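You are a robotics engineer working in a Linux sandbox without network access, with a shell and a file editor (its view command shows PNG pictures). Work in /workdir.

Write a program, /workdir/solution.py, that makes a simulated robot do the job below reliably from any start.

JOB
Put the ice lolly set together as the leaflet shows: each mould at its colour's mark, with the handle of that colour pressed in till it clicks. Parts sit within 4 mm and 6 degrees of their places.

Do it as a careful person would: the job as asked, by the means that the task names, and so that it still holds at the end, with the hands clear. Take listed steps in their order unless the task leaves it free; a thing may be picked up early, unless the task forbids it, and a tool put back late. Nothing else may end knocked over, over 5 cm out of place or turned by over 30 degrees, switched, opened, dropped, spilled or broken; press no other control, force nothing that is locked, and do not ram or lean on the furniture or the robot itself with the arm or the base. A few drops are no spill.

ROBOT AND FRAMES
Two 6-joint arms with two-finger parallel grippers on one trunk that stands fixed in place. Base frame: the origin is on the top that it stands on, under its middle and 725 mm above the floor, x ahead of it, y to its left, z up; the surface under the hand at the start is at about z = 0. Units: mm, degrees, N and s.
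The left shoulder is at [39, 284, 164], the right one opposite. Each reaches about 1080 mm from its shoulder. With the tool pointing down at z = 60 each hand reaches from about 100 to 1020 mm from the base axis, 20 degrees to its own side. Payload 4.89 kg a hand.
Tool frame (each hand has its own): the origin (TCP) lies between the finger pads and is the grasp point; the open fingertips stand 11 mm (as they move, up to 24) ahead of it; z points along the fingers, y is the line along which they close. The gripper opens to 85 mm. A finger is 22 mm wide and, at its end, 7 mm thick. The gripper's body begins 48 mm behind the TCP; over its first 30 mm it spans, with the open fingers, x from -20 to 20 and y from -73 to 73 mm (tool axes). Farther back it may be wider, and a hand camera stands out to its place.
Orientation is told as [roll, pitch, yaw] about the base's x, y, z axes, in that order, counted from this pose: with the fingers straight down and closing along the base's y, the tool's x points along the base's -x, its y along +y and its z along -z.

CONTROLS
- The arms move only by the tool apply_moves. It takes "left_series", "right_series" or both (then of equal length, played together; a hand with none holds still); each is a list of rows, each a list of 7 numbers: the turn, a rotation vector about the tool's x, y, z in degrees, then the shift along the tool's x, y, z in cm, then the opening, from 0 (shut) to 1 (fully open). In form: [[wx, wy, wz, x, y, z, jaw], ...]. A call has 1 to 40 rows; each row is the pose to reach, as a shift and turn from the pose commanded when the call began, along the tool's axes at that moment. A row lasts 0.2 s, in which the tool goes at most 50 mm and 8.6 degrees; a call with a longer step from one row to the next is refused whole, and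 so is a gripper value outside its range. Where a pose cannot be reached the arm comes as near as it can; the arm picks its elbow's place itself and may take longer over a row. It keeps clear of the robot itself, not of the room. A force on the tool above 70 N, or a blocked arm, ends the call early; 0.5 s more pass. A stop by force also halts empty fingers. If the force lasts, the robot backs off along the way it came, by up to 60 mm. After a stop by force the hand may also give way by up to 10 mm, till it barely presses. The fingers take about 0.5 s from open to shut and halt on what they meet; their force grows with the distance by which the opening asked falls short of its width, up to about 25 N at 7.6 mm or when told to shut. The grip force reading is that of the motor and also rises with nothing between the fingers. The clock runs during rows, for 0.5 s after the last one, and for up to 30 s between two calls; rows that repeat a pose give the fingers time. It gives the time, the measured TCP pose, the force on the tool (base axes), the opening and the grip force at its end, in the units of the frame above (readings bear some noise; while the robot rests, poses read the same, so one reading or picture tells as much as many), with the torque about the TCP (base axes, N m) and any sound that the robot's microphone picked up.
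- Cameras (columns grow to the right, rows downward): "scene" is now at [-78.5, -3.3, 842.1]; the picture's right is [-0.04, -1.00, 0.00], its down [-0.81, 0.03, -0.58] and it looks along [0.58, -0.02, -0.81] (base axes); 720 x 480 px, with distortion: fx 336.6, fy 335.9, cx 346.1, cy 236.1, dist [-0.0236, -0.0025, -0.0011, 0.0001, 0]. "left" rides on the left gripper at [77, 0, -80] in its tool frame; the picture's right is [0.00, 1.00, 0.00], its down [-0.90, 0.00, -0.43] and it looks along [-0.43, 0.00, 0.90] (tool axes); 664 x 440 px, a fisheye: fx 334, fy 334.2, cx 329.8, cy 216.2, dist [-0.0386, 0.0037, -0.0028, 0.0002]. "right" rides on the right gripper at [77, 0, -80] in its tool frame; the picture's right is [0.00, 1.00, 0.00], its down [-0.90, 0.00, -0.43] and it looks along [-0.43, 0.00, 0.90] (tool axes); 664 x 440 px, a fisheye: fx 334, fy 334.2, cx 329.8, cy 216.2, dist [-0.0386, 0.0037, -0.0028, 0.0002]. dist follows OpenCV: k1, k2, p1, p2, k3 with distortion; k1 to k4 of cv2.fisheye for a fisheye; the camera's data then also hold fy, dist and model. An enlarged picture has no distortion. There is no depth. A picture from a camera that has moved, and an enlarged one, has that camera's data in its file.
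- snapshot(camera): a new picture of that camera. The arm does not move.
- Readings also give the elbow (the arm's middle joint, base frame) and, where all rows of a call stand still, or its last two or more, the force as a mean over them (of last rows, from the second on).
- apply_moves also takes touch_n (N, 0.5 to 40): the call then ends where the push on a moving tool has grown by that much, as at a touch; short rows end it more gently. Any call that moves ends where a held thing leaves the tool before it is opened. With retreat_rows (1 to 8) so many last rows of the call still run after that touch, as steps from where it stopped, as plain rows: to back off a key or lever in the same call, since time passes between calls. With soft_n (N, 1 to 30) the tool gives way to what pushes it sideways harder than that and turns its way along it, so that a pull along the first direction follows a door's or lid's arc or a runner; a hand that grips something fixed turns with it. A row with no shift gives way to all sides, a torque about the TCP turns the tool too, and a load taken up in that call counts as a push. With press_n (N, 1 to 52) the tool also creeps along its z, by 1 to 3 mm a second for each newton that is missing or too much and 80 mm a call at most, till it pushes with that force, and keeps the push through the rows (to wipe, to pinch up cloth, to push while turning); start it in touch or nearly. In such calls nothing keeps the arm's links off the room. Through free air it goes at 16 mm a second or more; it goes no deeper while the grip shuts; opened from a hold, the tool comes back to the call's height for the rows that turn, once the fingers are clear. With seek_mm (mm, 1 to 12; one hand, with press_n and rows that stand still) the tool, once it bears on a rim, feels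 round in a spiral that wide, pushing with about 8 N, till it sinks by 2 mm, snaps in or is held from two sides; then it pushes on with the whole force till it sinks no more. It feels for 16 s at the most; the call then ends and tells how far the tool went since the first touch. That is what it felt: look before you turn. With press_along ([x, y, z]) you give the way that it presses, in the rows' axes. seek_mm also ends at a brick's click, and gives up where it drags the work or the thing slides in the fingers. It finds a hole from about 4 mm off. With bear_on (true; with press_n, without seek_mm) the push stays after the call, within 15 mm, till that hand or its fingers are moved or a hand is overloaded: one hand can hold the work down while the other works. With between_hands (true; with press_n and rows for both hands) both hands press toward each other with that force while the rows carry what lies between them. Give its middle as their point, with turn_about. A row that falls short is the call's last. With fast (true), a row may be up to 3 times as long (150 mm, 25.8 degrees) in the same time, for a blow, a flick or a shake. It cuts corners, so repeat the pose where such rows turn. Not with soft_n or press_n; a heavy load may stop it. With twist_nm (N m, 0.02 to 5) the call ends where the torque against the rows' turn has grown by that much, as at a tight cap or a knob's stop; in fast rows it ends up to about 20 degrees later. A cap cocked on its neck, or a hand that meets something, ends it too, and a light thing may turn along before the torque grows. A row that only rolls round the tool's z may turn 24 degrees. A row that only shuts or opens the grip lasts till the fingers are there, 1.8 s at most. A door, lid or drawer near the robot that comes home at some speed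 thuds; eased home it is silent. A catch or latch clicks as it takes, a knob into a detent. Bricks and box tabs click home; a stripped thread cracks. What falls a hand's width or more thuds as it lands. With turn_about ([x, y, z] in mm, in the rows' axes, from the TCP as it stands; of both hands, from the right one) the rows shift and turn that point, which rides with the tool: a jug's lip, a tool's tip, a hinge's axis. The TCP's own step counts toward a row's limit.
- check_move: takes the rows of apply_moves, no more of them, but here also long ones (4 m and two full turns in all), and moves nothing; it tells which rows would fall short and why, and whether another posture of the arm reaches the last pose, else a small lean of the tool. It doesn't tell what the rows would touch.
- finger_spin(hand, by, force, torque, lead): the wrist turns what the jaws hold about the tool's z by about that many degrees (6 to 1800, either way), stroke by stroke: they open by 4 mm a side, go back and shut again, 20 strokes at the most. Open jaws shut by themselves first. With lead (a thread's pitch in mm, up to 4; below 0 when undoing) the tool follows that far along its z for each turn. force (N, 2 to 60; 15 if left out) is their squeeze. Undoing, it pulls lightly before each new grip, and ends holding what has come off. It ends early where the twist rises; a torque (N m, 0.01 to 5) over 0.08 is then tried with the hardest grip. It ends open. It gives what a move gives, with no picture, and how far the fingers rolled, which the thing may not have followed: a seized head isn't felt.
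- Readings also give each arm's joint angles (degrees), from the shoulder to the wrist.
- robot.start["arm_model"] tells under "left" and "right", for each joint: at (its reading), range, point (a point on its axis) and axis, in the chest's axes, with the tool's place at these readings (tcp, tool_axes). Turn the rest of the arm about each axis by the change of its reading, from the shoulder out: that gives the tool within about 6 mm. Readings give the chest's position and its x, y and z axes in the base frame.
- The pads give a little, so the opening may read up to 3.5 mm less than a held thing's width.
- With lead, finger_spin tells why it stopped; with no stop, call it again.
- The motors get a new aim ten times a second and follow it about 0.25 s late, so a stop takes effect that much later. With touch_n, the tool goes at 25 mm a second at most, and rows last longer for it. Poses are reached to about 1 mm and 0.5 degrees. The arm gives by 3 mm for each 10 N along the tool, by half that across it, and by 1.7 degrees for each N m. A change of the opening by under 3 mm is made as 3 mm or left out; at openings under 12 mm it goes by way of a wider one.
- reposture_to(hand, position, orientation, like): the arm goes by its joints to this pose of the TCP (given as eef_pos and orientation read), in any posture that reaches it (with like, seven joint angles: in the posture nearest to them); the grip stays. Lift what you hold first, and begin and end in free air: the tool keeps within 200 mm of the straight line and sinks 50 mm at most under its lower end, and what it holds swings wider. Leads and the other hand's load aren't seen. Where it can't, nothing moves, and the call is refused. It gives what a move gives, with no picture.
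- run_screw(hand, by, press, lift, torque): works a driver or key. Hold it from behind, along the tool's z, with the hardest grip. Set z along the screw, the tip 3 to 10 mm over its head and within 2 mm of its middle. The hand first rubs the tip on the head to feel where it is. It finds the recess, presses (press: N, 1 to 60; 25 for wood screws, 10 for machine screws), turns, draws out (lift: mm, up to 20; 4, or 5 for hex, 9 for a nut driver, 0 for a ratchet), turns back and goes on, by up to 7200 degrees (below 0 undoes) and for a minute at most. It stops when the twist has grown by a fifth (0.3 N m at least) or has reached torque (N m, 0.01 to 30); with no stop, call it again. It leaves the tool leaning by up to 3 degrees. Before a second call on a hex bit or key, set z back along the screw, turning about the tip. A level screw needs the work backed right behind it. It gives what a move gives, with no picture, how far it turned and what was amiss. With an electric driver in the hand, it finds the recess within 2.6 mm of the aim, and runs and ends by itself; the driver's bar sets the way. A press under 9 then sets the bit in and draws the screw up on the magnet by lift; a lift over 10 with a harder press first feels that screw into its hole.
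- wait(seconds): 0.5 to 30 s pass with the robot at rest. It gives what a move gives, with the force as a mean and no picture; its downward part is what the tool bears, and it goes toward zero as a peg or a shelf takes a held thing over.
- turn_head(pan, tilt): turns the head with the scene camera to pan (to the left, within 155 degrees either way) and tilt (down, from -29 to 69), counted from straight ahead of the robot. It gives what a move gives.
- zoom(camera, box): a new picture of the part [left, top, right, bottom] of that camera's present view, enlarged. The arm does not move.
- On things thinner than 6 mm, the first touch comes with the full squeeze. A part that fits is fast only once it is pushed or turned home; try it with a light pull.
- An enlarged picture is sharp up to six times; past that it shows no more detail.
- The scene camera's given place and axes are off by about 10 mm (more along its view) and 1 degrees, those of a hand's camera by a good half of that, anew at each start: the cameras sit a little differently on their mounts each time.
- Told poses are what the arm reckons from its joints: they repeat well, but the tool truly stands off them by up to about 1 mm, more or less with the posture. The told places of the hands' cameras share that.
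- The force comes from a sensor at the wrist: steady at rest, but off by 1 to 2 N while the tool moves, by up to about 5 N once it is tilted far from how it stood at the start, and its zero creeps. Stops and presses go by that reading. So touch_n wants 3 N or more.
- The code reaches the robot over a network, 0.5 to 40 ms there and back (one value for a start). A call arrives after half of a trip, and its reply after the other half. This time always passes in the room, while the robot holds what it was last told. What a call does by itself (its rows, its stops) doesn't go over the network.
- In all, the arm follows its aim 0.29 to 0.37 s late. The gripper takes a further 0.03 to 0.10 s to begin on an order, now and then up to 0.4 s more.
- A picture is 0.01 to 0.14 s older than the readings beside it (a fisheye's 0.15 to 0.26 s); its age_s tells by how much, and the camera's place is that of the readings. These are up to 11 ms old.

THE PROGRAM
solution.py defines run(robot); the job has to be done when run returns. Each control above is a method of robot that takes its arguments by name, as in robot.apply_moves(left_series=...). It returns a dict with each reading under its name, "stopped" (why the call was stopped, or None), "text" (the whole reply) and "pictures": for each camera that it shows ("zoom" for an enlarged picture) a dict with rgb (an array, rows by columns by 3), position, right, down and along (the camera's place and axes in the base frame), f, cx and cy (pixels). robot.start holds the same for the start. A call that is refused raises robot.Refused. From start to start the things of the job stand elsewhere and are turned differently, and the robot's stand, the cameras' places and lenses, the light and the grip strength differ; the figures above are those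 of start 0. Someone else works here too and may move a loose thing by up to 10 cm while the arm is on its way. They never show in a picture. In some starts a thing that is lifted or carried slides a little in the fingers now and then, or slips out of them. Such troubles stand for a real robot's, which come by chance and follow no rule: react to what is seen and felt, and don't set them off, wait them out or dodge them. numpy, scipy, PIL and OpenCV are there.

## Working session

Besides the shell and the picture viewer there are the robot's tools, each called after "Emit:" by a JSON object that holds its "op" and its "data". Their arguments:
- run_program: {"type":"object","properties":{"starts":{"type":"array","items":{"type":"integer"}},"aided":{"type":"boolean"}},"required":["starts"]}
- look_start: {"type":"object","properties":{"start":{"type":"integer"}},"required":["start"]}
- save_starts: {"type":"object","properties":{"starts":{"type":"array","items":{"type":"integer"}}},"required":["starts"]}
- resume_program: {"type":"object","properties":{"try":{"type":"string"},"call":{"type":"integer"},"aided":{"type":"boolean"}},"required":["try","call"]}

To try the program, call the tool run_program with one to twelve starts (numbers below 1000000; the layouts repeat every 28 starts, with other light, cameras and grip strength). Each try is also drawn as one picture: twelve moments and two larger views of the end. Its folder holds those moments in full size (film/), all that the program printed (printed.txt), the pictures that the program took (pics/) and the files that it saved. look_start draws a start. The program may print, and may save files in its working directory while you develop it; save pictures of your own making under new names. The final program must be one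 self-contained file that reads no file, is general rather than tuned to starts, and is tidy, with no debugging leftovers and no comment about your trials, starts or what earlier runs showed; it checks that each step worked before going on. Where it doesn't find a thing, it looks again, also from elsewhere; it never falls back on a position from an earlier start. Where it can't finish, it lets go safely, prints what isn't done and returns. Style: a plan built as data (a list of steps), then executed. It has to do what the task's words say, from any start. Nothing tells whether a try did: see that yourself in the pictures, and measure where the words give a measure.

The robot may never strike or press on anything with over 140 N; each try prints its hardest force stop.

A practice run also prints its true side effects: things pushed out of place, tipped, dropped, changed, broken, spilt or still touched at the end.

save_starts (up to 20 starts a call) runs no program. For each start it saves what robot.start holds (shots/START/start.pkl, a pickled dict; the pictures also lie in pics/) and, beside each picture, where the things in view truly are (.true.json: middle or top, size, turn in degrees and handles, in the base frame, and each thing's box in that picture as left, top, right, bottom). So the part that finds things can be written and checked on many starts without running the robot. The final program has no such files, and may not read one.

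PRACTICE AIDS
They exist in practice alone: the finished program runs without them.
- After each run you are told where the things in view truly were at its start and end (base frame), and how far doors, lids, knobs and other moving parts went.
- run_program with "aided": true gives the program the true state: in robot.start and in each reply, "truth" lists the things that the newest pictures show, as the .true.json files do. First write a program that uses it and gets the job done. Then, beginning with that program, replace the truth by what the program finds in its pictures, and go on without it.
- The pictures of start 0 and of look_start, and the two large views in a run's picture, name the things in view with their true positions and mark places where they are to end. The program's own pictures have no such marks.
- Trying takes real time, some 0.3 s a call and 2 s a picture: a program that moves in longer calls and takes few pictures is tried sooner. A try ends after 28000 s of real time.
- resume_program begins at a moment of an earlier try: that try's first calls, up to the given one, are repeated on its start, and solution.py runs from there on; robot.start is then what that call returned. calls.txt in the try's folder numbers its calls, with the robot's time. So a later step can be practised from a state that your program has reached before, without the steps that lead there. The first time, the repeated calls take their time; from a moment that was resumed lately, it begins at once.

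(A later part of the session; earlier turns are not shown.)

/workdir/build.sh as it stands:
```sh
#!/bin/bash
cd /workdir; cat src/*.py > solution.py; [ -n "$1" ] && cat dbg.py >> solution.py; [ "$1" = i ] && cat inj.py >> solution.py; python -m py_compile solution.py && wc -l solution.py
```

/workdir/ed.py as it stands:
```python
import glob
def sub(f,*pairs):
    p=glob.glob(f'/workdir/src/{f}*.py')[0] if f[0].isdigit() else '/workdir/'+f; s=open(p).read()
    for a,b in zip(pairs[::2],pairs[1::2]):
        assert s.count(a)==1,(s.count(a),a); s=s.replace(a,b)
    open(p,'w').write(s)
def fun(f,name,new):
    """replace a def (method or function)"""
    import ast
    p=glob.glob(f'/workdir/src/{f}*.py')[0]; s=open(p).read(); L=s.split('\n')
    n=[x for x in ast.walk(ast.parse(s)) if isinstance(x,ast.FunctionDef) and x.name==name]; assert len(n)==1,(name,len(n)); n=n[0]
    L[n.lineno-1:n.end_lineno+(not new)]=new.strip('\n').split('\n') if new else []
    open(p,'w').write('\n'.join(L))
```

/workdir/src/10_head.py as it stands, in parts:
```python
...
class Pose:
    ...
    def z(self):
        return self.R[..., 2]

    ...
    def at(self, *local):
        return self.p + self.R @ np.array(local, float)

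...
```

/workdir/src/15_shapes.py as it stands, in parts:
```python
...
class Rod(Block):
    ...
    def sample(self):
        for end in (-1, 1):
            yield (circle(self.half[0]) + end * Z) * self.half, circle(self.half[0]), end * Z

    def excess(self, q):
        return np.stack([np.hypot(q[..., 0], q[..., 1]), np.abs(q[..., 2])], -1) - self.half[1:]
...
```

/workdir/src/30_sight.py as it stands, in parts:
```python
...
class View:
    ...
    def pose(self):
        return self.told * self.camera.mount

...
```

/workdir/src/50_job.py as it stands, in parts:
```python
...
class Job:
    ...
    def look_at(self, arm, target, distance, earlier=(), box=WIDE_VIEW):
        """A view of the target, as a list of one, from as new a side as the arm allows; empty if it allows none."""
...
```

```bash
cd /workdir && cat src/20_kin.py src/30_sight.py
```

```text
# ---------------------------------------------------------------- the arm's shape

UPPER_ARM, FOREARM, WRIST_SIDE, WRIST_LINK, HAND_LENGTH = 425.0, 392.0, 134.0, 100.0, 242.0
JOINT_RANGE = np.array([[-100, 140], [-80, 100], [14, 156], [-55, 260], [30, 150], [-168, 168]])


def hand_balls(opening):
    """Balls (x, y, z, radius) in the tool frame that cover the gripper and its camera."""
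    half, tip = opening / 2, 24 - 13 * (max(opening - 30, 0) / 75) ** 2
    balls = [(0, 0, z, 41) for z in (-95, -125, -155, -185)]
    balls += [(82, 0, -92, 25), (55, 0, -105, 14), (-45, 0, -92, 24), (-45, 0, -112, 24)]
    for s in (-1, 1):
        for x in (-6.5, 6.5):
            balls += [(x, s * (half + 3.5), tip - 4.5, 5)]
            balls += [(x * 0.7, s * (half + 7), tip - back, 7.5) for back in (13, 23, 33)]
        balls += [(0, s * (half + 19), tip - 48, 16), (0, s * (half / 2 + 35), -50, 19),
                  (0, s * (half / 3 + 45), -72, 20), (0, s * 20, -66, 24)]
    return np.array(balls, float)


class Linkage:
    """One arm in its working posture: shoulder inward, elbow up."""

    def __init__(self, base):
        self.base = np.array(base, float)
        self.side = np.sign(self.base[1])

    def wrist_axes(self, p, z):
        reach = p - HAND_LENGTH * z - self.base
        radius = np.hypot(reach[..., 0], reach[..., 1])
        swing = np.degrees(np.arctan2(reach[..., 1], reach[..., 0])
                           + self.side * np.arcsin(WRIST_SIDE / np.maximum(radius, WRIST_SIDE)))
        link = unit(np.cross(z, heading(swing + 90)))
        return swing, radius, link, np.cross(link, z)

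    def roll(self, pose):
        _, _, link, across = self.wrist_axes(pose.p, pose.z)
        return np.degrees(np.arctan2(-dot(pose.R[..., 0], across), -dot(pose.R[..., 0], link)))

    def rolled(self, p, z, roll):
        _, _, link, across = self.wrist_axes(p, z)
        a = np.radians(roll)[..., None]
        return tool_pose(p, z, np.cos(a) * across - np.sin(a) * link)

    def line(self, a, b, step=12.0, twist=4.0):
        """Poses from a to b: a straight line that keeps the wrist within its stops."""
        rolls = self.roll(a), self.roll(b)

        def blend(t):
            p, z = (u + t[:, None] * (v - u) for u, v in ((a.p, b.p), (a.z, b.z)))
            return self.rolled(p, unit(z), rolls[0] + t * (rolls[1] - rolls[0]))

        t = np.linspace(0, 1, 41)
        R = blend(t).R
        turns = np.degrees(Rotation.from_matrix(np.swapaxes(R[:-1], 1, 2) @ R[1:]).magnitude())
        effort = np.r_[0, np.cumsum(np.maximum(turns / twist, np.linalg.norm(b.p - a.p) / 40 / step) + 1e-6)]
        return blend(np.interp(np.linspace(0, effort[-1], int(np.ceil(effort[-1])) + 1)[1:], effort, t))

    def solve(self, pose):
        """Joint angles, the room left to their limits, and the links as (end, end, radius)."""
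        swing, radius, link, _ = self.wrist_axes(pose.p, pose.z)
        out, inward = heading(swing), heading(swing - 90 * self.side)
        centre = pose.p - HAND_LENGTH * pose.z
        wrist = centre - WRIST_LINK * link
        far, high = dot(wrist - self.base, out), wrist[..., 2] - self.base[2]
        bend = np.arccos(np.clip((far ** 2 + high ** 2 - UPPER_ARM ** 2 - FOREARM ** 2)
                                 / (2 * UPPER_ARM * FOREARM), -1, 1))
        lean = np.arctan2(far, high) - np.arctan2(FOREARM * np.sin(bend), UPPER_ARM + FOREARM * np.cos(bend))
        elbow = self.base + UPPER_ARM * (np.sin(lean)[..., None] * out + np.cos(lean)[..., None] * Z)
        pitch = lean + bend + np.arctan2(link[..., 2], dot(link, out))
        joints = np.stack([-self.side * swing, *np.degrees([lean, bend, pitch]),
                           angle(pose.z, inward), self.roll(pose)], -1)
        slack = np.minimum(joints - JOINT_RANGE[:, 0], JOINT_RANGE[:, 1] - joints).min(-1)
        shoulder = self.base + 140 * inward
        edge = 43 * (inward + np.cos(lean)[..., None] * out - np.sin(lean)[..., None] * Z)
        links = [(shoulder, elbow + 140 * inward, 57), (shoulder + edge, elbow + 140 * inward + edge, 25),
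                 (shoulder - 80 * inward, shoulder, 68),
                 (elbow + 148 * inward, elbow + 15 * inward, 66), (elbow + 7 * inward, wrist - 127 * inward, 44),
                 (wrist - 135 * inward, wrist, 48), (wrist - 20 * link, centre, 46),
                 (centre - 20 * pose.z, centre + 40 * pose.z, 45)]
        return joints, np.minimum(slack, (radius - WRIST_SIDE - 25) / 2), links

    def tool_at(self, joints):
        """The tool's pose at these joint angles, with the last but one at a right angle."""
        swing, lean, bend, pitch, _, roll = joints
        out, inward = heading(-self.side * swing), heading(-self.side * (swing + 90))

        def leaning(degrees):
            return np.sin(np.radians(degrees)) * out + np.cos(np.radians(degrees)) * Z

        link, z = leaning(90 + lean + bend - pitch), leaning(180 + lean + bend - pitch)
        p = (self.base + UPPER_ARM * leaning(lean) + FOREARM * leaning(lean + bend)
             + WRIST_SIDE * inward + WRIST_LINK * link + HAND_LENGTH * z)
        return tool_pose(p, z, turn(-z * roll) @ np.cross(link, z))


# ---------------------------------------------------------------- seeing

HUES = {"red": (0, 17), "orange": (28, 12), "yellow": (56, 14), "green": (122, 30),
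        "teal": (177, 26), "blue": (219, 19), "purple": (280, 32)}
BOARD_TINT = np.array([0.66, 1, 1.015])
REST_LEVELS = np.array([0.0, BOARD_TOP, STAND_FLOOR, 46, FRAME_TOP, RACK_TOP, 94])


def ramp(value, low, high):
    return np.clip((value - low) / (high - low), 0, 1)


def freely(mm, degrees):
    """A spread: the likely motions of a thing as columns of shift and turn."""
    return np.diag([mm, mm, mm, degrees, degrees, degrees])


def sliding(mm, degrees=0):
    return np.diag([mm, mm, 0, 0, 0, degrees])


def slipping(thing, tool):
    """The spread of a part between the pads: it may sink and swing, and a handle may roll on its knob."""
    pivots = [tool.R[:, 1], tool.R[:, 0] * (thing.kind == "handle")]
    swings = [np.r_[np.radians(np.cross(pivot, -36 * thing.pose.z)), pivot] for pivot in pivots]
    return 4 * np.column_stack([np.r_[Z, 0 * Z], *swings])


def grid(span, step):
    steps = np.arange(-span, span + step / 2, step)
    return np.array([(x, y, 0.0) for x in steps for y in steps])


class Camera:
    """A camera and how it truly sits on its mount."""

    def __init__(self, name):
        self.name, self.mount, self.gains, self.calibrated = name, level(0, 0, 0, 0), 1.0, False


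class View:
    """One undistorted picture, where it was taken from, and the balls that covered the robot then."""

    def __init__(self, picture, camera, robot_balls):
        self.camera, self.robot_balls = camera, robot_balls
        self.told = tool_pose(*(np.array(picture[key], float) for key in ("position", "along", "down")))
        self.f, self.centre = picture["f"], np.array([picture["cx"], picture["cy"]])
        self.rgb = cv2.GaussianBlur(np.asarray(picture["rgb"], np.float32) / 255, (0, 0), 0.8)
        self.maps = {}

    @property
    def pose(self):
        return self.told * self.camera.mount

    def project(self, points):
        q = self.pose.local(points)
        return self.centre + self.f * q[..., :2] / np.maximum(q[..., 2:], 1.0)

    def sample(self, image, points):
        """The image at a table of points in the room; not a number outside the picture."""
        pixels = np.clip(self.project(points), -9, 9999).astype(np.float32)
        return cv2.remap(image, pixels, None, cv2.INTER_LINEAR, borderValue=(np.nan,) * 4)

    def balance(self, board):
        """Takes out the camera's colour cast, which shows in the tint of the board at that pose."""
        top = board.points([grid(140, 10) * (1, 2.3, 0) + BOARD_TOP * Z])
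        samples = self.sample(self.rgb, top)[self.sample(self.likeness("teal"), top) > 0.3]
        if len(samples) > 30:
            gains = BOARD_TINT / np.median(samples, 0)
            self.camera.gains = gains / gains.min()
        self.rgb, self.maps = np.minimum(self.rgb * self.camera.gains, 1).astype(np.float32), {}

    def likeness(self, colour):
        """For each pixel, how much it looks like the colour."""
        if colour not in self.maps:
            hue, saturation, value = cv2.split(cv2.cvtColor(self.rgb, cv2.COLOR_RGB2HSV))
            if colour == "dark":
                self.maps[colour] = 2 * (1 - self.rgb.mean(-1))
            elif colour == "white":
                self.maps[colour] = ramp(saturation, 0.35, 0.03) * ramp(value, 0.2, 0.4)
            else:
                middle, width = HUES[colour]
                saturation = saturation * (1 + ramp(value, 0.8, 1) * (0.5 if colour == "orange" else 1))
                strength = {"orange": ramp(saturation * (1 - hue / 60), 0.18, 0.48),
                            "teal": ramp(saturation, 0.08, 0.22), "green": ramp(saturation, 0.15, 0.4),
                            "purple": ramp(saturation, 0.15, 0.35)}.get(colour, ramp(saturation, 0.3, 0.6))
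                near = ramp(np.abs((hue - middle + 180) % 360 - 180), width + 3, width - 3)
                self.maps[colour] = near * strength * ramp(value, 0.07, 0.18)
        return self.maps[colour]

    def in_line_with_robot(self, points):
        centres = self.robot_balls[:, :3] - self.pose.p
        depth = unit(points - self.pose.p) @ centres.T
        return ((depth > 0) & (dot(centres, centres) - depth ** 2 < self.robot_balls[:, 3] ** 2)).any(-1)


class Scene:
    """The things on the table, and the fitting of their outlines to pictures."""

    def __init__(self):
        self.board, self.stand, self.frame, self.leaflet = new_board(), new_stand(), new_frame(), new_leaflet()
        self.moulds = {colour: new_mould(colour) for colour in COLOURS}
        self.handles = {colour: new_handle(colour) for colour in COLOURS}
        self.parts = [*self.moulds.values(), *self.handles.values()]
        self.neck, self.keep_out = new_neck(), new_keep_out()
        self.things = [self.board, self.stand, self.frame, self.leaflet] + self.parts

    def known(self, *leaving_out):
        return [thing for thing in self.things if thing.pose is not None and thing not in leaving_out]

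    def obstacles(self, held):
        return self.known(held) + [thing for thing in (self.neck, self.keep_out) if thing.pose]

    def assembly(self):
        """The stand with all that is assembled on it as one thing, and each member's place in that."""
        origin = self.stand.pose or self.stand.last_pose
        places = {thing: origin.inverse() * (thing.pose or thing.last_pose) for thing in self.things if thing.assembled}
        solids = [solid.placed(place) for thing, place in places.items() for solid in thing.solids]
        return Thing("set", "white", solids, last_pose=origin), places

    def visible_outline(self, view, thing):
        """The outline where nothing hides it and nothing of its own colour lies behind."""
        eye = view.pose.p
        points, out, colours = thing.outline(thing.pose, eye)
        shown = np.isfinite(view.sample(view.rgb, points[None])[0, :, 0]) & ~view.in_line_with_robot(points + out)
        for other in self.known(thing) if shown.any() else ():
            for colour, entry in other.entries(eye, points + 1.5 * out):
                shown &= (entry > 0.98) & ((colours != colour) | np.isinf(entry))
        return points[shown], out[shown], colours[shown]

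    def shows(self, view, thing):
        return len(self.visible_outline(view, thing)[0]) > 60

    def edges(self, view, thing, reach):
        """For each outline point: how far out the picture's edge lies (mm), and the pixels per mm."""
        points, out, colours = self.visible_outline(view, thing)
        scale = np.linalg.norm(view.project(points + out) - view.project(points), axis=1)
        miss = np.full(len(points), np.nan)
        for colour in set(colours):
            chosen = np.flatnonzero(colours == colour)
            pixels = np.ceil(max(reach * np.median(scale[chosen]), 3))
            steps = np.arange(-pixels - 3, pixels + 3.1, 0.5)
            line = points[chosen, None] + (steps / scale[chosen, None])[..., None] * out[chosen, None]
            rgb, like = view.sample(view.rgb, line), view.sample(view.likeness(colour), line)
            contrast = np.linalg.norm(rgb[:, 5:-7] - rgb[:, 7:-5], axis=-1)
            drop = np.maximum(like[:, :-12] - like[:, 12:] - 0.06, 0)
            score = np.nan_to_num(contrast * np.sqrt(drop))
            rows, best = np.arange(len(score)), (score * (1 - 0.6 * (steps[6:-6] / pixels) ** 2)).argmax(1)
            before, peak, after = (score[rows, np.clip(best + k, 0, score.shape[1] - 1)] for k in (-1, 0, 1))
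            offset = steps[6 + best] + 0.25 * (after - before) / np.maximum(2 * peak - before - after, 1e-6)
            found = (peak > 0.008) & (np.abs(offset - steps[6 + best]) < 1) & (np.abs(steps[6 + best]) < pixels)
            miss[chosen[found]] = (offset / scale[chosen])[found]
        return points, out, miss, scale

    def adjust(self, views, spreads, reaches, camera=None):
        """Moves things, each within about its spread, and a camera's mount till outlines meet edges."""
        motions = block_diag(*spreads.values(), freely(10, 1) * bool(camera))
        total = np.zeros(motions.shape[1])
        for reach in reaches:
            rows, misses, scales = [], [], []
            for view, (k, thing) in product(views, enumerate(spreads)):
                points, out, miss, scale = self.edges(view, thing, reach)
                slope = np.zeros((len(points), len(motions)))
                slope[:, 6 * k:6 * k + 6] = np.c_[out, np.radians(np.cross(points - thing.pose.p, out))]
                if view.camera is camera:
                    eye = view.pose
                    slope[:, -6:] = -np.c_[out @ eye.R, np.radians(np.cross(points - eye.p, out)) @ eye.R]
                found = np.isfinite(miss)
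                rows.append((slope * scale[:, None])[found] @ motions)
                misses.append((miss * scale)[found])
                scales.append(scale[found])
            rows, misses, step = np.vstack(rows), np.concatenate(misses), 0 * total
            for share in (0.6, 0.4, 0.25, 0.25):
                slack = np.maximum(share * reach * np.concatenate(scales), 0.6)
                weighted = rows.T / (1 + ((misses - rows @ step) / slack) ** 2) ** 1.5
                step = np.linalg.solve(weighted @ rows + np.eye(len(step)), weighted @ misses - total)
            total += step
            *nudges, remount = (motions @ step).reshape(-1, 6)
            for thing, nudge in zip(spreads, nudges):
                thing.pose = thing.pose.nudged(nudge)
            if camera:
                camera.mount = camera.mount * Pose(remount[:3], turn(remount[3:]))

    def support(self, views, thing):
        """The share of the thing's visible outline that lies on edges; 0 where too little of it shows."""
        miss, scale = np.hstack([self.edges(view, thing, 2)[2:] for view in views])
        return np.mean(np.abs(miss) < np.maximum(1.5 / scale, 0.9)) if len(miss) > 25 else 0.0

    def match(self, views, thing, guesses, shifts):
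        """For each guess the shift at which the thing's colour stops best at its outline, best first."""
        results = []
        for guess in guesses:
            score = np.zeros(len(shifts))
            for view in views:
                points, out, colours = thing.outline(guess, view.pose.p)
                chosen = np.flatnonzero(colours == thing.colour)[::1 + len(points) // 80]
                gap = max(0.6 * np.linalg.norm(shifts[1] - shifts[0]), 1.5 * view.pose.local(guess.p)[2] / view.f)
                inside, outside = (view.sample(view.likeness(thing.colour), shifts[:, None] + rim[chosen])
                                   for rim in (points - gap * out, points + gap * out))
                score += np.nan_to_num(inside - outside).mean(1)
            results.append((score.max(), guess.shifted(shifts[score.argmax()])))
        return [pose for _, pose in sorted(results, key=lambda result: -result[0])]

    def settle(self, views, thing, guesses, spread, reaches, enough=0.5, plenty=0.8):
        """Fits the thing from each guess and keeps the best fit; tells whether the pictures bear it out."""
        fits = [(enough, thing.pose, False)]
        for guess in guesses:
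            thing.pose = guess
            self.adjust(views, {thing: spread}, reaches)
            fits.append((self.support(views, thing), thing.pose, True))
            if fits[-1][0] > plenty:
                break
        _, thing.pose, found = max(fits, key=lambda fit: fit[0])
        return found

    def find_ends(self, views, thing):
        """A long thing's sides fit even where its ends do not: tries it farther along either way."""
        guesses = [thing.pose * level(0, along, 0, 0) for along in (0, -13, 13, -26, 26, -39, 39, -52, 52)]
        self.settle(views, thing, guesses, sliding(10, 1), (8, 4, 2), self.support(views, thing) + 0.02, 0.95)

    def flat_guess(self, view, thing, height, around, span=450, cell=4.0):
        """Where a flat thing's pattern fits best into the picture as seen from above."""
        def table(half):
            points = grid(half, cell)
            return points.reshape(2 * [round(len(points) ** 0.5)] + [3])

        ground, patch = table(span) + around * (1, 1, 0), table(cell * (np.abs(thing.skin).max() * 1.2 // cell))
        like = view.likeness(thing.colour) - (thing.colour == "white") * view.likeness("teal")
        top = np.nan_to_num(view.sample(like, ground + (height + thing.solids[0].pose.p[2]) * Z))
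        top[view.in_line_with_robot(ground)] = 0
        for other in self.known(thing):
            if other.colour == thing.colour:
                top[other.plan_view(other.pose.local(ground))] = 0
        inside = thing.plan_view(patch).astype(np.float32)
        border = cv2.dilate(inside, np.ones((9, 9))) - inside
        pattern, middle = inside / inside.sum() - border / border.sum(), (len(patch) - 1) / 2
        fits = []
        for yaw in range(-90, 90, 3):
            turned = cv2.warpAffine(pattern, cv2.getRotationMatrix2D((middle, middle), yaw, 1), pattern.shape)
            score = cv2.filter2D(top, -1, turned, borderType=cv2.BORDER_CONSTANT)
            fits.append((score.max(), *ground.reshape(-1, 3)[score.argmax(), :2], height, yaw))
        return level(*max(fits)[1:])

    def sight_frame(self, view, around):
        """Finds the waiting frame; by how much it seems too high or too low is put down to the camera's mount."""
        frame = self.frame
        guesses = (self.flat_guess(view, frame, FRAME_WAITING + rise, around) for rise in (0, 15, -15))
        if not self.settle([view], frame, guesses, np.diag([20, 20, 20, 0, 0, 4]), (10, 6, 4, 3, 2), 0.4, 0.9):
            return False
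        rise = (FRAME_WAITING - frame.pose.p[2]) * Z
        frame.pose, view.camera.mount = frame.pose.shifted(rise), view.camera.mount.shifted(rise @ view.told.R)
        return True

    def follow_hand(self, view, sighting, *things):
        """Turns the head's camera, with the things found by it alone, till that sighting meets the frame."""
        correction = turn(np.degrees(np.cross(unit(sighting), unit(view.pose.local(self.frame.pose.p)))))
        before, view.camera.mount = view.pose, view.camera.mount * Pose(0 * Z, correction)
        for thing in things:
            thing.pose = thing.pose.shifted((view.pose.at(*before.local(thing.pose.p)) - thing.pose.p) * (1, 1, 0))

    def reconcile(self, views):
        """Fits board, stand, frame and a hand camera's mount to its views; tells whether they come to agree."""
        camera, flat = views[0].camera, (self.board, self.stand, self.frame)
        mount, poses = camera.mount, [thing.pose for thing in flat]
        for offset in sorted(grid(14, 14), key=np.linalg.norm):
            camera.mount = mount.shifted(offset)
            for thing, pose in zip(flat, poses):
                thing.pose = pose.shifted(views[0].told.R @ offset * (1, 1, 0))
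            self.adjust(views, dict.fromkeys(flat, sliding(15, 3)), (16, 12, 8, 4), camera)
            for thing in flat:
                self.find_ends(views, thing)
            self.adjust(views, dict.fromkeys(flat[1:], sliding(15, 3)), (3, 1.5, 1), camera)
            if self.support(views, self.frame) > 0.7:
                return True
        return False

    def colour_spots(self, views, colour, count=20):
        """The places over the table where the views agree on a part-sized patch of the colour."""
        ground = self.board.pose.points(np.stack(np.mgrid[-600:200:5.0, -760:760:5.0, 0:1], -1)[:, :, 0])
        spots = []
        for height in (20, 48, 76, 104):
            seen = np.array([view.sample(view.likeness(colour), ground + height * Z) for view in views])
            top = (np.nansum(seen, 0) / (np.isfinite(seen).sum(0) + 0.3)).astype(np.float32)
            patch = cv2.GaussianBlur(top, (0, 0), 2) - cv2.GaussianBlur(top, (0, 0), 9)
            peaks = (patch == cv2.dilate(patch, np.ones((9, 9)))) & (patch > 0.05)
            spots += zip(patch[peaks], ground[peaks] + height * Z)
        return [place for _, place in sorted(spots, key=lambda spot: -spot[0])[:count]]

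    def part_guesses(self, views, thing):
        """Where the views suggest a mould or a handle: upright first, then lying or leaning."""
        spots = self.colour_spots(views, thing.colour)
        for tilts in ((0,), (90, 60), (30,)) if thing.kind == "mould" else ((0,), (110, 73), (35, 150, 180)):
            axes = [turn(heading(yaw) * tilt) @ Z for tilt in tilts for yaw in range(0, 360, 30 if tilt % 180 else 360)]
            guesses = []
            for spot, axis in product(spots, axes):
                pose = Pose(spot, upright_to(axis))
                drops = REST_LEVELS - thing.foot(pose)
                guesses += [pose.shifted(drop * Z) for drop in drops if abs(drop) < 16]
            guesses = self.match(views, thing, guesses, grid(16, 4))
            yield from islice((guess for guess in guesses if self.vacant(thing, guess)), 4)

    def find_part(self, views, thing):
        if self.settle(views, thing, self.part_guesses(views, thing), freely(6, 6), (6, 3, 2), 0.55, 0.7):
            self.comes_to_rest(views, thing)

    def vacant(self, thing, pose):
        core = pose.points(np.outer((-20, 0, 20) if thing.kind == "mould" else (18, 26, 34), Z))
        return all(other.distance(core, np.full(3, 9.0)).min() > 5 for other in self.known(thing) if other.round)

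    def follow_part(self, views, thing):
        """Finds a part again near where it was last seen."""
        near = self.match(views, thing, [thing.pose.shifted(rise * Z) for rise in (0, -8, 8)], grid(10, 2))
        return self.settle(views, thing, near[:2] + [thing.pose], freely(5, 5), (4, 2, 1.5))

    def floor_under(self, thing):
        """The height at which the part's lower end would rest where it is."""
        if thing.kind == "handle" and thing.pose.z[2] > 0.5:
            return RACK_TOP - 44
        for ground, height in ((self.stand, STAND_FLOOR), (self.board, BOARD_TOP)):
            if ground.pose and (np.abs(ground.pose.local(thing.pose.p)) < ground.solids[0].half)[:2].all():
                return height
        return 0.0

    def comes_to_rest(self, views, thing):
        """Tries the part as standing or lying straight on what is under it; keeps that where it fits about as well."""
        axes = [Z, thing.lying(thing.pose.z)] + [-Z] * (thing.kind == "mould")
        axis = min(axes, key=lambda axis: angle(axis, thing.pose.z))
        straight = Pose(thing.pose.p, upright_to(axis))
        sight = sum(unit(thing.pose.p - view.pose.p) for view in views)
        drop = self.floor_under(thing) - thing.foot(straight)
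        if angle(axis, thing.pose.z) > 8 or abs(drop) > 9:
            return False
        resting, enough = straight.shifted(drop * sight / sight[2]), max(0.5, self.support(views, thing) - 0.15)
        return self.settle(views, thing, [resting], sliding(5, 2), (4, 2, 1.5), enough)

    def trace_holes(self, views):
        """Refines the seated frame by the faint shade in its holes, as far as that shows."""
        shades = [Rod("dark", 18.5, 4, 4.1, y=y) for y in SLOTS]
        shaded, self.frame.pose = replace(self.frame, solids=self.frame.solids + shades), None
        self.adjust(views, {shaded: sliding(0.5, 0.05)}, (2, 1.5, 1))
        self.frame.pose = shaded.pose

    def tell_ends(self, views, part):
        """Turns the part end for end if the views say so; tells whether they are clear about it."""
        reverse = Pose(part.pose.at(0, 0, 20 * (part.kind == "handle")), upright_to(-part.pose.z))
        if part.kind == "handle":
            enough = self.support(views, part) + 0.08
            self.settle(views, part, [reverse] if enough < 0.9 else [], freely(5, 5), (6, 3, 1.5), enough)
            return self.support(views, part) > 0.65
        evidence = self.mouth_evidence(views, part)
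        part.pose = reverse if evidence < 0 else part.pose
        return abs(evidence) > 0.08

    def mouth_evidence(self, views, mould):
        """How clearly the end that the mould's axis points to, and not the other, shows a dark bore in a light rim."""
        evidence, radii = 0.0, np.array([4, 8, 11, 14.5, 15.3, 16.1])
        for view, end in product(views, (-1, 1)):
            rings = mould.pose.points(circle(12) * radii[:, None, None] + 36 * end * Z)
            sight = view.pose.p - rings.mean((0, 1))
            facing, light = end * dot(mould.pose.z, unit(sight)), view.sample(view.rgb, rings).max(-1)
            hidden = [entry < 1 for other in self.known(mould) for _, entry in other.entries(view.pose.p, rings[2])]
            if (facing > max(0.3, 0.5 * np.linalg.norm(sight) / view.f) and np.isfinite(light).all()
                    and not np.any(hidden + [view.in_line_with_robot(rings[2])])):
                bore, rim = np.percentile(light[:3], 25), np.percentile(light[3:].max(0), 25)
                evidence += end * facing * np.clip(0.78 - bore / (rim + 1e-3), -0.25, 0.35)
        return evidence

    def read_marks(self, views):
        """Each colour's place along the stand, from the marks on one of its rims."""
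        readings, across = [], ((-2, -3), (-1.5, 0), (0, 0), (1.5, 0), (2, -3))
        for side in (-1, 1):
            strips = self.stand.pose.points([[(side * RIM_OFFSET + x, y + along, STAND_RIM + z) for along in (-6, 0, 6)]
                                             for y in SLOTS for x, z in across])
            seen = np.array([[view.sample(view.likeness(colour), strips).mean(1).reshape(len(SLOTS), -1).max(1)
                              for view in views] for colour in COLOURS])
            scores = np.nansum(seen, 1) / np.maximum(np.isfinite(seen).sum(1), 1)
            colours, slots = linear_sum_assignment(-scores)
            readings.append((np.sort(scores[colours, slots])[1], side, slots))
        second_faintest, side, slots = max(readings, key=lambda reading: reading[0])
        if second_faintest < 0.1:
            raise Trouble("the colour marks could not be read")
        self.stand.solids = new_stand().solids + [Block(colour, (side * RIM_OFFSET, y, STAND_RIM - 3.8), (2.2, 11, 4))
                                                  for colour, y in zip(COLOURS, SLOTS[slots])]
        return dict(zip(COLOURS, SLOTS[slots]))
```

```bash
cd /workdir && cat src/40_arm.py src/45_plan.py && cat dbg.py && cat sm.sh lg.sh
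```

```text
# ---------------------------------------------------------------- moving

FULL_OPENING, RELEASE_SPARE, AMPLE_GAP = 85.0, 12.0, 15.0
LINK_BALLS = (14, 26, 4, 3, 12, 4, 4, 3)


@dataclass
class Handling:
    """How a kind of thing is taken: grips are tool poses in its own axes, the best liked at the lowest cost."""
    width: float
    least_width: float
    lift: float
    entry: float
    spins: tuple
    grips: Pose
    costs: np.ndarray


def round_grips(top, *families):
    """The grip from straight above at that height, and families of others: leans, heights and setbacks."""
    options = [(0, top, 0)] + [(side * lean, height, back) for family in families
                               for side, lean, height, back in product((1, -1), *family)]
    lean, height, back = np.array(options, float).T
    along = heading(lean)[:, [1, 2, 0]] * (1, 1, -1)
    costs = np.sqrt(np.abs(lean)) + (lean / 25) ** 2 + 3 * (lean < 0) + back / 3 + (top - height) / 10
    return range(0, 360, 15), tool_pose(height[:, None] * Z - back[:, None] * along, along, Y), costs


def side_grips():
    """The frame by its two long sides."""
    y, z = np.array(list(product((0, -52, 52), (12, 15, 18)))).T
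    return (0, 180), tool_pose(np.c_[0 * y, y, z], -Z, X), np.abs(y) / 10 + z - 12


def web_grips():
    """The frame by the web between two holes, with a finger in each."""
    y, z, lean = np.array(list(product((0, -52, 52), (14, 18, 20.5, 22), (0, -10, 10, -20, 20)))).T
    along = heading(lean)[:, [1, 2, 0]] * (1, 1, -1)
    grips = tool_pose(y[:, None] * Y - (z - 11 * np.abs(along[:, 0]))[:, None] * along, along, Y)
    return (0, 180), grips, np.abs(y) / 5 + 1.5 * (z - 14) + np.abs(lean) / 2


def leaflet_grips():
    y, lean, flip = np.array(list(product(range(-180, 181, 30), range(-40, 41, 10), (-1, 1)))).T
    normal, _, up = turn(-Y * SHEET_LEAN).T
    along = heading(lean)[:, :2] @ np.array([-up, Y])
    grips = tool_pose(SHEET_FOOT * X + (SHEET_HEIGHT + 2) * up + y[:, None] * Y, along, flip[:, None] * normal)
    return (0,), grips, np.abs(y) / 40 + np.abs(lean) / 10


MOULD_GRIPS = (range(15, 91, 15), (29, 20, 8), (0, 7, 14)), ((105, 120, 135), (8, -20), (0, 7, 14))
HANDLE_GRIPS = (((15, 30, 45), (38,), (0, 8)), (range(60, 136, 15), (27, 31), (11, 16, 19)),
                (range(60, 136, 15), (-22,), (8, 16)))
HANDLING = {"mould": Handling(35, 28, 96, 38, *round_grips(29, *MOULD_GRIPS)),
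            "handle": Handling(18, 5, 100, 50, *round_grips(38, *HANDLE_GRIPS)),
            "frame": Handling(50, 43, 60, 14, *side_grips()),
            "web": Handling(22, 11, 60, 14, *web_grips()),
            "leaflet": Handling(3, -1, 50, 0, *leaflet_grips())}


def handling(thing):
    """A frame that got away from one grip is taken by the other."""
    return HANDLING["web" if thing.kind == "frame" and thing.fumbles % 2 else thing.kind]


def way_out(thing, tool):
    return -tool.z if thing.kind == "leaflet" else Z


def crowding(gaps):
    """A cost that grows as the gaps narrow and is infinite at a contact."""
    return np.where(gaps.min(-1) < 0, np.inf, 4 * np.sqrt(((1 - gaps / AMPLE_GAP) ** 4).sum(-1)))


class Arm:
    def __init__(self, robot, side, scene):
        self.robot, self.side, self.scene, self.camera = robot, side, scene, Camera(side)
        self.linkage = Linkage(np.add(robot.start["chest position"], robot.start["arm_model"][side]["point"][0]))
        self.other = self.held = self.grasp = self.taken_at = None
        self.parked = False
        self.read(robot.start)
        self.note_bulk()
        self.opening, self.rest_joints = min(self.width, FULL_OPENING), (-10, 0)

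    def read(self, reply):
        position, angles, self.force, self.width, self.joints = (
            np.array(reply[f"{self.side}_{name}"], float)
            for name in ("eef_pos", "orientation", "force", "width", "joint angles"))
        self.pose = Pose(position, Rotation.from_euler("xyz", angles, degrees=True).as_matrix() * (-1, 1, -1))

    def balls(self, poses, opening):
        """Centres and radii of balls that cover hand and arm at each pose, and the joints' slack."""
        _, slack, links = self.linkage.solve(poses)
        hand = hand_balls(opening)
        centres, radii = [poses.points(hand[:, :3])], [hand[:, 3]]
        for (a, b, radius), count in zip(links, LINK_BALLS):
            centres.append(np.linspace(a, b, count, axis=-2))
            radii.append(np.full(count, radius))
        return np.concatenate(centres, -2), np.concatenate(radii), slack

    def note_bulk(self):
        """Notes the room that the arm takes up where it rests while the other one works."""
        solids = [Block("other", (a + b) / 2, (r, r, np.linalg.norm(b - a) / 2 + r), R=upright_to(b - a))
                  for a, b, r in self.linkage.solve(self.pose)[2]]
        solids.append(Block("other", self.pose.at(20, 0, -90), (90, 75, 115), R=self.pose.R))
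        self.bulk = Thing("arm", "other", solids, level(0, 0, 0, 0), margin=15)

    def gaps(self, poses, opening):
        """For each pose, the spare room of the joints and of every ball; at fingers and load it counts triple."""
        centres, radii, slack = self.balls(poses, opening)
        radii = radii + np.interp(radii, (8, 25, 32), (0, 3, 8))
        if self.held:
            load = self.grasp.points(self.held.coarse_skin)
            centres, radii = np.concatenate([centres, poses.points(load)], 1), np.r_[radii, np.full(len(load), 6)]
        points = centres.reshape(-1, 3)
        free = np.minimum(np.tile(radii + AMPLE_GAP, len(poses)), points[:, 2])
        for thing in self.scene.obstacles(self.held) + [self.other.bulk]:
            free = thing.distance(points, free)
        gaps = (free.reshape(len(poses), -1) - radii) * np.where(radii < 10, 3, 1)
        return np.minimum(np.c_[gaps, slack], AMPLE_GAP)

    def cost(self, poses, opening, shifts=(0,)):
        """How crowded the arm is at worst at each pose, shifted in each of these ways."""
        cost = np.where(self.linkage.solve(poses)[1] < 0, np.inf, 0.0)
        for shift in shifts:
            left = np.isfinite(cost)
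            if left.any():
                cost[left] = np.maximum(cost[left], crowding(self.gaps(poses.shifted(shift)[left], opening)))
        return cost

    def effort(self, poses):
        return (np.abs(self.linkage.roll(poses) - self.linkage.roll(self.pose)) + angle(poses.z, self.pose.z)) / 90

    def holds(self, thing, pose, grips, spare):
        """For each grip, the best tool pose to hold the thing at this pose, and its cost."""
        how = handling(thing)
        if thing.round:
            across = np.cross(Z, pose.z) if abs(pose.z[2]) < 0.98 else self.scene.stand.pose.R[:, 0]
            pose = tool_pose(pose.p, pose.z, across)
        tools = stack([pose * level(0, 0, 0, spin) * grips for spin in how.spins])
        shifts = [way_out(thing, tools) * how.lift * share for share in (0, 1, 0.5, 0.2)]
        with supposing(thing, pose):
            cost = (self.cost(tools, how.width + spare, shifts) + self.effort(tools)).reshape(-1, len(grips))
        return tools[cost.argmin(0) * len(grips) + np.arange(len(grips))], cost.min(0)

    def route(self, start, goal):
        """Stops on a free way to the goal: straight, over the top, or by a place farther off."""
        ends = minimum_filter1d(self.gaps(stack([start, goal]), self.width).min(0), 3)
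        heights = np.add.outer((0, 30, 70, 130, 200), sorted((start.p[2], goal.p[2]))[::-1]).ravel()
        ways = [[]] + [[end.shifted(Z * (height - end.p[2])) for end in (start, goal)] for height in heights]
        middle = self.linkage.line(start, goal)
        middle = middle[len(middle) // 2]
        for far, rise, yaw in product((80, 180), (30, 130), range(0, 360, 45)):
            aside = middle.shifted(far * heading(yaw) + Z * rise)
            ways += [[aside], [start.shifted(Z * rise), aside, goal.shifted(Z * rise)]]
        narrow = []
        for way in ways:
            stops = [start, *way, goal]
            gaps = self.gaps(stack(list(map(self.linkage.line, stops, stops[1:]))), self.width).min(0)
            if (gaps >= np.minimum(ends, 10) - 2).all():
                return stops[1:]
            if (gaps >= np.minimum(ends, 0) - 2).all():
                narrow.append((gaps.min().round(), stops[1:]))
        return max(narrow, key=lambda way: way[0])[1] if narrow else None

    def can_pass(self, *stops):
        return all(map(self.route, (self.pose, *stops), stops))

    def move(self, goal, opening=None, step=40.0, rest=1, **guard):
        """Goes straight to the goal. A stop is a trouble unless it is what the guard asks for."""
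        self.opening, self.parked = self.opening if opening is None else opening, False
        poses = stack([self.linkage.line(self.pose, goal, step, 7.5)] + [goal] * rest)
        for first in range(0, len(poses), 40):
            rows = self.pose.inverse() * poses[first:first + 40]
            rows = np.c_[Rotation.from_matrix(rows.R).as_rotvec(degrees=True), rows.p / 10,
                         np.full(len(rows), self.opening / FULL_OPENING)]
            reply = self.robot.apply_moves(**{f"{self.side}_series": rows.round(4).tolist()}, **guard)
            self.read(reply)
            if self.held:
                self.held.pose = self.pose * self.grasp
                self.held.clicked |= bool(guard and re.search("heard:.*(snap|click)", reply["text"]))
                if "left the tool" in reply["text"] or self.width < handling(self.held).least_width:
                    thing, self.held = self.held, None
                    raise Fumbled(thing, "slipped out of the fingers")
            if reply["stopped"]:
                break
        if not guard and (reply["stopped"] or np.linalg.norm(self.pose.p - goal.p) > 8):
            raise Trouble(f"the {self.side} arm did not arrive ({reply['stopped']})")
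        return reply

    def travel(self, goal):
        stops = self.route(self.pose, goal)
        if stops is None:
            raise NoRoom(f"the {self.side} arm has no free way")
        for stop in stops:
            if np.linalg.norm(stop.p - self.pose.p) > 0.3 or np.abs(stop.R - self.pose.R).max() > 0.003:
                self.move(stop, step=40 if min(stop.p[2], self.pose.p[2]) > 200 else 20)

    def travel_to_best(self, poses, costs):
        """Goes to the cheapest of the poses that has a free way, and tells which it was."""
        costs = costs + self.cost(poses, self.width) + self.effort(poses)
        for k in np.argsort(costs)[:8]:
            if np.isfinite(costs[k]) and self.can_pass(poses[k]):
                self.travel(poses[k])
                return k
        raise NoRoom(f"the {self.side} arm finds no free place")

    def set_opening(self, opening):
        self.move(self.pose, opening, rest=3)

    def park(self):
        """Raises the hand high over its own side of the table."""
        if not self.parked:
            swing, *_, roll = self.linkage.solve(self.pose)[0]
            options = np.array([*product((-20, -10, 0, 10, 20, 30, swing), (-10, 0, 10)), self.rest_joints])
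            poses = stack([self.linkage.tool_at((s, a, 42 - a, 42, 90, np.clip(roll, -90, 90))) for s, a in options])
            self.rest_joints = options[self.travel_to_best(poses, np.abs(options - self.rest_joints).sum(1) / 20)]
            self.note_bulk()
            self.parked = True

    def lower(self, goal, touch=8.0, step=4.0):
        """Feels its way to the goal and tells how far short of it something stopped the tool."""
        start = self.pose.p
        self.move(goal, step=step, touch_n=touch)
        return dot(goal.p - self.pose.p, unit(goal.p - start))

    def press(self, force, **options):
        self.move(self.pose, rest=7, press_n=force, press_along=(-self.pose.R[2]).tolist(), **options)

    def ease_off(self, unloaded):
        """Rises till the tool bears no more than it did in free air."""
        for _ in range(6):
            load = self.force[2] - unloaded[2]
            if load < 4:
                break
            self.move(self.pose.shifted(Z * 0.35 * load), touch_n=40)

    def take(self, thing):
        self.set_opening(0)
        if not handling(thing).least_width < self.width < handling(thing).width + 3:
            raise Fumbled(thing, "is not between the fingers")
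        grasp = self.pose.inverse() * thing.pose
        if thing.round:
            grasp = Pose(grasp.p * (1, 0, 1), upright_to(grasp.z * (1, 0, 1)))
        self.held, self.grasp, self.taken_at, thing.assembled = thing, grasp, thing.pose, False

    def can_press(self):
        """Whether the held handle sits deep and straight enough in the fingers to be pressed home."""
        return self.grasp.z[2] < -0.8 and abs(self.grasp.z[1]) < 0.09 and self.grasp.at(0, 0, 38)[2] < 11

    def release(self):
        thing, self.held = self.held, None
        self.set_opening(handling(thing).width + RELEASE_SPARE)
        self.move(self.pose.shifted(way_out(thing, self.pose) * handling(thing).lift), step=15)

    def unfold(self):
        """Brings an arm that starts bent over backward up, round and forward into its working posture."""
        swing, lean, _, bend, _, _, roll = self.joints
        if abs(swing - self.linkage.solve(self.pose)[0][0]) < 10:
            return
        for s, a, b, share in ((swing, (lean - 15) / 2, (bend + 27) / 2, 1), (swing, -15, 27, 1),
                               (0.67 * swing, -15, 27, 0.67), (0.4 * swing, -5, 20, 0.4), (20, 0, 35, 0.1)):
            pose = self.linkage.tool_at((s, a, b, a + b, 90, self.linkage.side * roll * share))
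            angles = Rotation.from_matrix(pose.R * (-1, 1, -1)).as_euler("xyz", degrees=True)
            reply = self.robot.reposture_to(hand=self.side, position=pose.p.tolist(), orientation=angles.tolist(),
                                            like=[float(q) for q in (s, a, 0, b, a + b, 90, roll * share)])
            self.read(reply)
            self.note_bulk()
            if reply["stopped"]:
                raise Trouble(f"the {self.side} arm could not unfold ({reply['stopped']})")


@contextmanager
def supposing(thing, pose, margin=0.0):
    before, thing.pose, thing.margin = (thing.pose, thing.margin), pose, margin
    try:
        yield
    finally:
        thing.pose, thing.margin = before


# ---------------------------------------------------------------- choosing how to move a thing

RELAY_SPOTS = ((-70, 60), (-45, -60), (90, -250), (-110, 60), (30, -260))


@dataclass
class Transfer:
    arm: Arm
    goal: Pose
    pick: Pose
    put: Pose
    spare: float
    cost: float


def cheapest(transfers):
    return min((t for t in transfers if t and np.isfinite(t.cost)), key=lambda t: t.cost, default=None)


def best_transfer(arms, thing, goal):
    """The arm and the grip with which the thing is best taken to the goal, or None; the first arm is preferred."""
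    how, best = handling(thing), None
    for count, spare, good_enough in ((1, 20, 15), (None, 20, np.inf), (None, 10, np.inf)):
        for rank, arm in enumerate(arms):
            picks, taking = arm.holds(thing, thing.pose, how.grips[:count], spare)
            usable = np.flatnonzero(np.isfinite(taking))
            if not len(usable):
                continue
            puts, leaving = arm.holds(thing, goal, how.grips[usable], RELEASE_SPARE)
            costs = taking[usable] + leaving + how.costs[usable] + 3 * rank
            for k in np.argsort(costs)[:7:3]:
                ends = picks[usable[k]], puts[k]
                lifted = [end.shifted(way_out(thing, end) * how.lift) for end in ends]
                if costs[k] < (best.cost if best else np.inf) and arm.can_pass(*lifted):
                    best = Transfer(arm, goal, *ends, spare, costs[k])
        if best and best.cost < good_enough:
            break
    return best


def is_free(scene, arms, thing, pose, gap):
    """Whether the thing could rest at the pose with this gap to everything beside it."""
    points = pose.points(thing.skin)
    points[:, 2] = np.maximum(points[:, 2], points[:, 2].min() + gap + 1)
    others = scene.known(thing) + [scene.neck] + [arm.bulk for arm in arms]
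    return all(other.distance(points, np.full(len(points), gap + 1.0)).min() > gap for other in others)


def best_relay(scene, arms, thing, goal):
    """A transfer to a free spot on the board from which the goal can be reached with a new grip."""
    options, grips = [], handling(thing).grips
    if not any(np.isfinite(arm.holds(thing, thing.pose, grips, 10)[1]).any() for arm in arms):
        return None
    for x, y in RELAY_SPOTS:
        for axis in [Z] * (thing.kind == "mould") + [thing.lying(Y), thing.lying(-Y)]:
            spot = scene.board.pose * Pose(np.array([x, y, 0.0]), upright_to(axis))
            spot = spot.shifted(Z * (BOARD_TOP - thing.foot(spot)))
            first = is_free(scene, [], thing, spot, 6) and best_transfer(arms, thing, spot)
            with supposing(thing, spot):
                second = first and best_transfer(arms, thing, goal)
            if second:
                options.append(replace(first, cost=first.cost + second.cost))
        if options:
            break
    return cheapest(options)


def best_clearing(scene, arms, errands):
    """A slide of the leaflet that lets the first of the errands (thing, goal) be done, and most of the others."""
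    leaflet, slides, options = scene.leaflet, [], []
    for distance in (60, 90, 120, 150, 180, -60, -120):
        places = (leaflet.pose * level(drift, distance, 0, 0) for drift in (0, -8, 8, -16, 16, -24))
        for aside in islice((place for place in places if is_free(scene, [], leaflet, place, 8)), 1):
            slide = best_transfer(arms, leaflet, aside)
            if slide and is_free(scene, [slide.arm.other], leaflet, aside, -15):
                slides.append(slide)
    for margin in (10, 0):
        for slide in slides:
            with supposing(leaflet, slide.goal, margin):
                transfers = [best_transfer(arms, *errand) for errand in errands]
            if transfers[0]:
                options.append(replace(slide, cost=slide.cost + sum(t.cost if t else 60 for t in transfers)))
        if options:
            break
    return cheapest(options)


# ---- debug harness
import pickle,sys,time,traceback
np.set_printoptions(precision=1,suppress=True,linewidth=250)
_LOG=[];_T={};_t0=time.time();_F=open('log.txt','w');_bad=[0]
class Abort(Exception): pass
def _p(*a): print(f'{time.time()-_t0:4.0f}',*a,file=_F,flush=True)
def _tn(t): return f'{t.colour} lolly {t.kind}' if t.round else 'lolly '+t.kind
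def _err(t):
    q=_T.get(_tn(t))
    if t.pose is None or not q: return f'{t}: {t.pose and t.pose.p} true {q and (q["centre"],q["tilt"])}'
    return f'{t}: err {(t.pose.p-q["centre"])[:3 if t.round or t.kind=="frame" else 2]} tilt {angle(t.pose.z,Z):.1f}/{q["tilt"]}'+('' if t.round else f' yaw {(yaw_of(t.pose)-q["yaw"])%180-90:.2f}')
def _wrap(c,n):
    f=getattr(c,n)
    def deco(g): setattr(c,n,lambda *a,**k:g(f,*a,**k))
    return deco
@_wrap(Job,'look')
def _(f,s,cam,box=CLOSE_VIEW):
    class R:
        def zoom(_,**k):
            r=rb.zoom(**k); R.r=r; return r
    rb=s.robot; s.robot=R()
    try: v=f(s,cam,box)
    finally: s.robot=rb
    for q in R.r.get('truth') or []:
        o=_T.get(q['name']); _T[q['name']]=q; t=[t for t in s.scene.things if _tn(t)==q['name']]
        if o and t and t[0].pose and np.hypot(*(np.array(o['centre'])-q['centre'])[:2])>4 and np.hypot(*(t[0].pose.p-q['centre'])[:2])>4: _p('!! MOVED',q['name'],o['centre'],q['centre'],q['tilt'])
    v.n=len(_LOG); tag=sys._getframe(2).f_code.co_name
    _LOG.append(dict(pic={k:x for k,x in R.r['pictures']['zoom'].items() if k!='rgb'},cam=cam.name,mount=(cam.mount.p,cam.mount.R),balls=v.robot_balls,mounts={c.name:(c.mount.p,c.mount.R) for c in [s.head]+[a.camera for a in s.arms]},poses={str(t):(t.pose.p,t.pose.R) for t in s.scene.known()},truth=dict(_T),tag=tag,slots=s.slots,tool={a.side:(a.pose.p,a.pose.R,float(a.width)) for a in s.arms},held=str(s.arms[0].held),cur=getattr(s,'cur',None)))
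    pickle.dump(_LOG,open('log.pkl','wb')); _p('pic',v.n,cam.name,tag)
    return v
@_wrap(Arm,'move')
def _(f,s,goal,*a,**k):
    try:
        r=f(s,goal,*a,**k); return r
    except Trouble as e: r={'text':'TROUBLE '+str(e)}; raise
    except Exception as e: r={'text':'EXC '+str(e)}; raise
    finally: _p(' ',s.side[0],sys._getframe(2).f_code.co_name,goal.p,'d',s.pose.p-goal.p,f'tilt {angle(s.pose.z,-Z):.0f} q',s.joints[[0,1,3,4,5,6]].round().astype(int),'F',s.force,'w',s.width,{x:k[x] for x in k if x.endswith(('_n','mm'))} or '',[l[:110] for l in r['text'].split('\n') if not l.startswith(('left','right','time_s','chest','head','hardest','stops so'))] or '')
@_wrap(Scene,'settle')
def _(f,s,V,t,*a,**k):
    r=f(s,V,t,*a,**k); _p('#',sys._getframe(2).f_code.co_name,[v.n for v in V],r,f'{s.support(V,t):.2f}' if t.pose else '',_err(t)); return r
@_wrap(Scene,'adjust')
def _(f,s,V,sp,re_,cam=None):
    f(s,V,sp,re_,cam)
    if cam: _p('# cal',cam.name,cam.mount.p,Rotation.from_matrix(cam.mount.R).as_rotvec(degrees=True).round(2).tolist(),*[_err(t)+f' {s.support(V,t):.2f}' for t in list(sp)[:4]])
@_wrap(Job,'check_grasp')
def _(f,s,arm):
    t=arm.held; P=t.pose; r=f(s,arm); q=_T.get(_tn(t))
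    _p('GRASP' if q and np.linalg.norm(q['centre']-P.p)>2.5 or np.linalg.norm(t.pose.p-P.p)>(.01 if t.round else 2) else 'grasp',t,'true slide',*(((q['centre']-P.p)@arm.pose.R,q['tilt']) if q else ()),'seen',(t.pose.p-P.p)@arm.pose.R,f'{angle(t.pose.z,P.z):.1f}'); return r
@_wrap(Thing,'lose')
def _(f,s): _p('!! lose',sys._getframe(2).f_code.co_name,_err(s)); f(s)
@_wrap(Scene,'mouth_evidence')
def _(f,s,V,t):
    r=f(s,V,t); _p('# mouth',f'{r:.2f}',_err(t)); return r
@_wrap(Job,'choose')
def _(f,s,t):
    s.cur=str(t); x=f(s,t); _p('== choose',t,x.arm.side,f'{angle(x.pick.z,-Z):.0f}>{angle(x.put.z,-Z):.0f} cost {x.cost:.0f}',x.goal.p); return x
@_wrap(Job,'recover')
def _(f,s):
    _p('!! TROUBLE',sys.exc_info()[1]); _bad[0]+=1
    if _bad[0]>MAXBAD: raise Abort
    try: f(s)
    except Trouble as e: _p('!! in recover',e); raise
_run=run;MAXBAD=8
def run(robot):
    try: _run(robot)
    except Abort: print('ABORT')
    except Exception: _p(traceback.format_exc()); print(traceback.format_exc()[-600:])
    _p('end')
#!/bin/bash
for d in runs/$1_start*; do echo "== $d"; grep -E "GRASP|!!| False |Error|line [0-9]+, in| end|seek_mm|choose.*(cost [2-9][0-9]|leaflet)" $d/log.txt | grep -vE "find_loose.*None|find_ends|find_leaflet.*False|tell_ends.*False 0.[89]|tell_ends.*False 1.00|on purpose|lose __init__|comes_to_rest|, -7[0-9][0-9]" | sed -e 's/array//g; s/  */ /g; s/\[ /[/g; s/ mould/M/; s/ handle/H/; s/true slide//; s/press .*seek_mm.*first touch: \(\[[^]]*\]\).*/seek \1/; s/ lolly//; s/\.0\([],]\)/\1/g; s/find_part \[[^]]*\]/find_part/; s/^ //' | uniq -f1 | cut -c1-110 | head -${2:-14}; done
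#!/bin/bash
# lg.sh run t0 t1
awk -v a=$2 -v b=$3 '$1>=a && $1<=b' $(ls -d runs/*$1 | tail -1)/log.txt | grep -v "set_opening.*w [0-9.]* *$" | sed -e 's/array//g; s/  */ /g; s/\[ /[/g; s/ q \[[^]]*\]//; s/stopped in row \([0-9]*\) ([a-z]* hand)/stop/; s/the force on the tool changed by as much as was asked/touch/' | grep -v "^ *[0-9]* pic" | cut -c1-${4:-230}
```

```bash
cd /workdir && python - <<'E'
from ed import *
sub('50','''            for end in (-1, 1):
                views += self.look_at(arm, thing.pose.at(0, 0, 90 * end), 170, views)
''','''            for end in (-1, 1):
                if end * thing.pose.z[2] > -0.5:
                    views += self.look_at(arm, thing.pose.at(0, 0, 90 * end), 170, views)
''')
E
./build.sh i
```

```text
1835 solution.py
```

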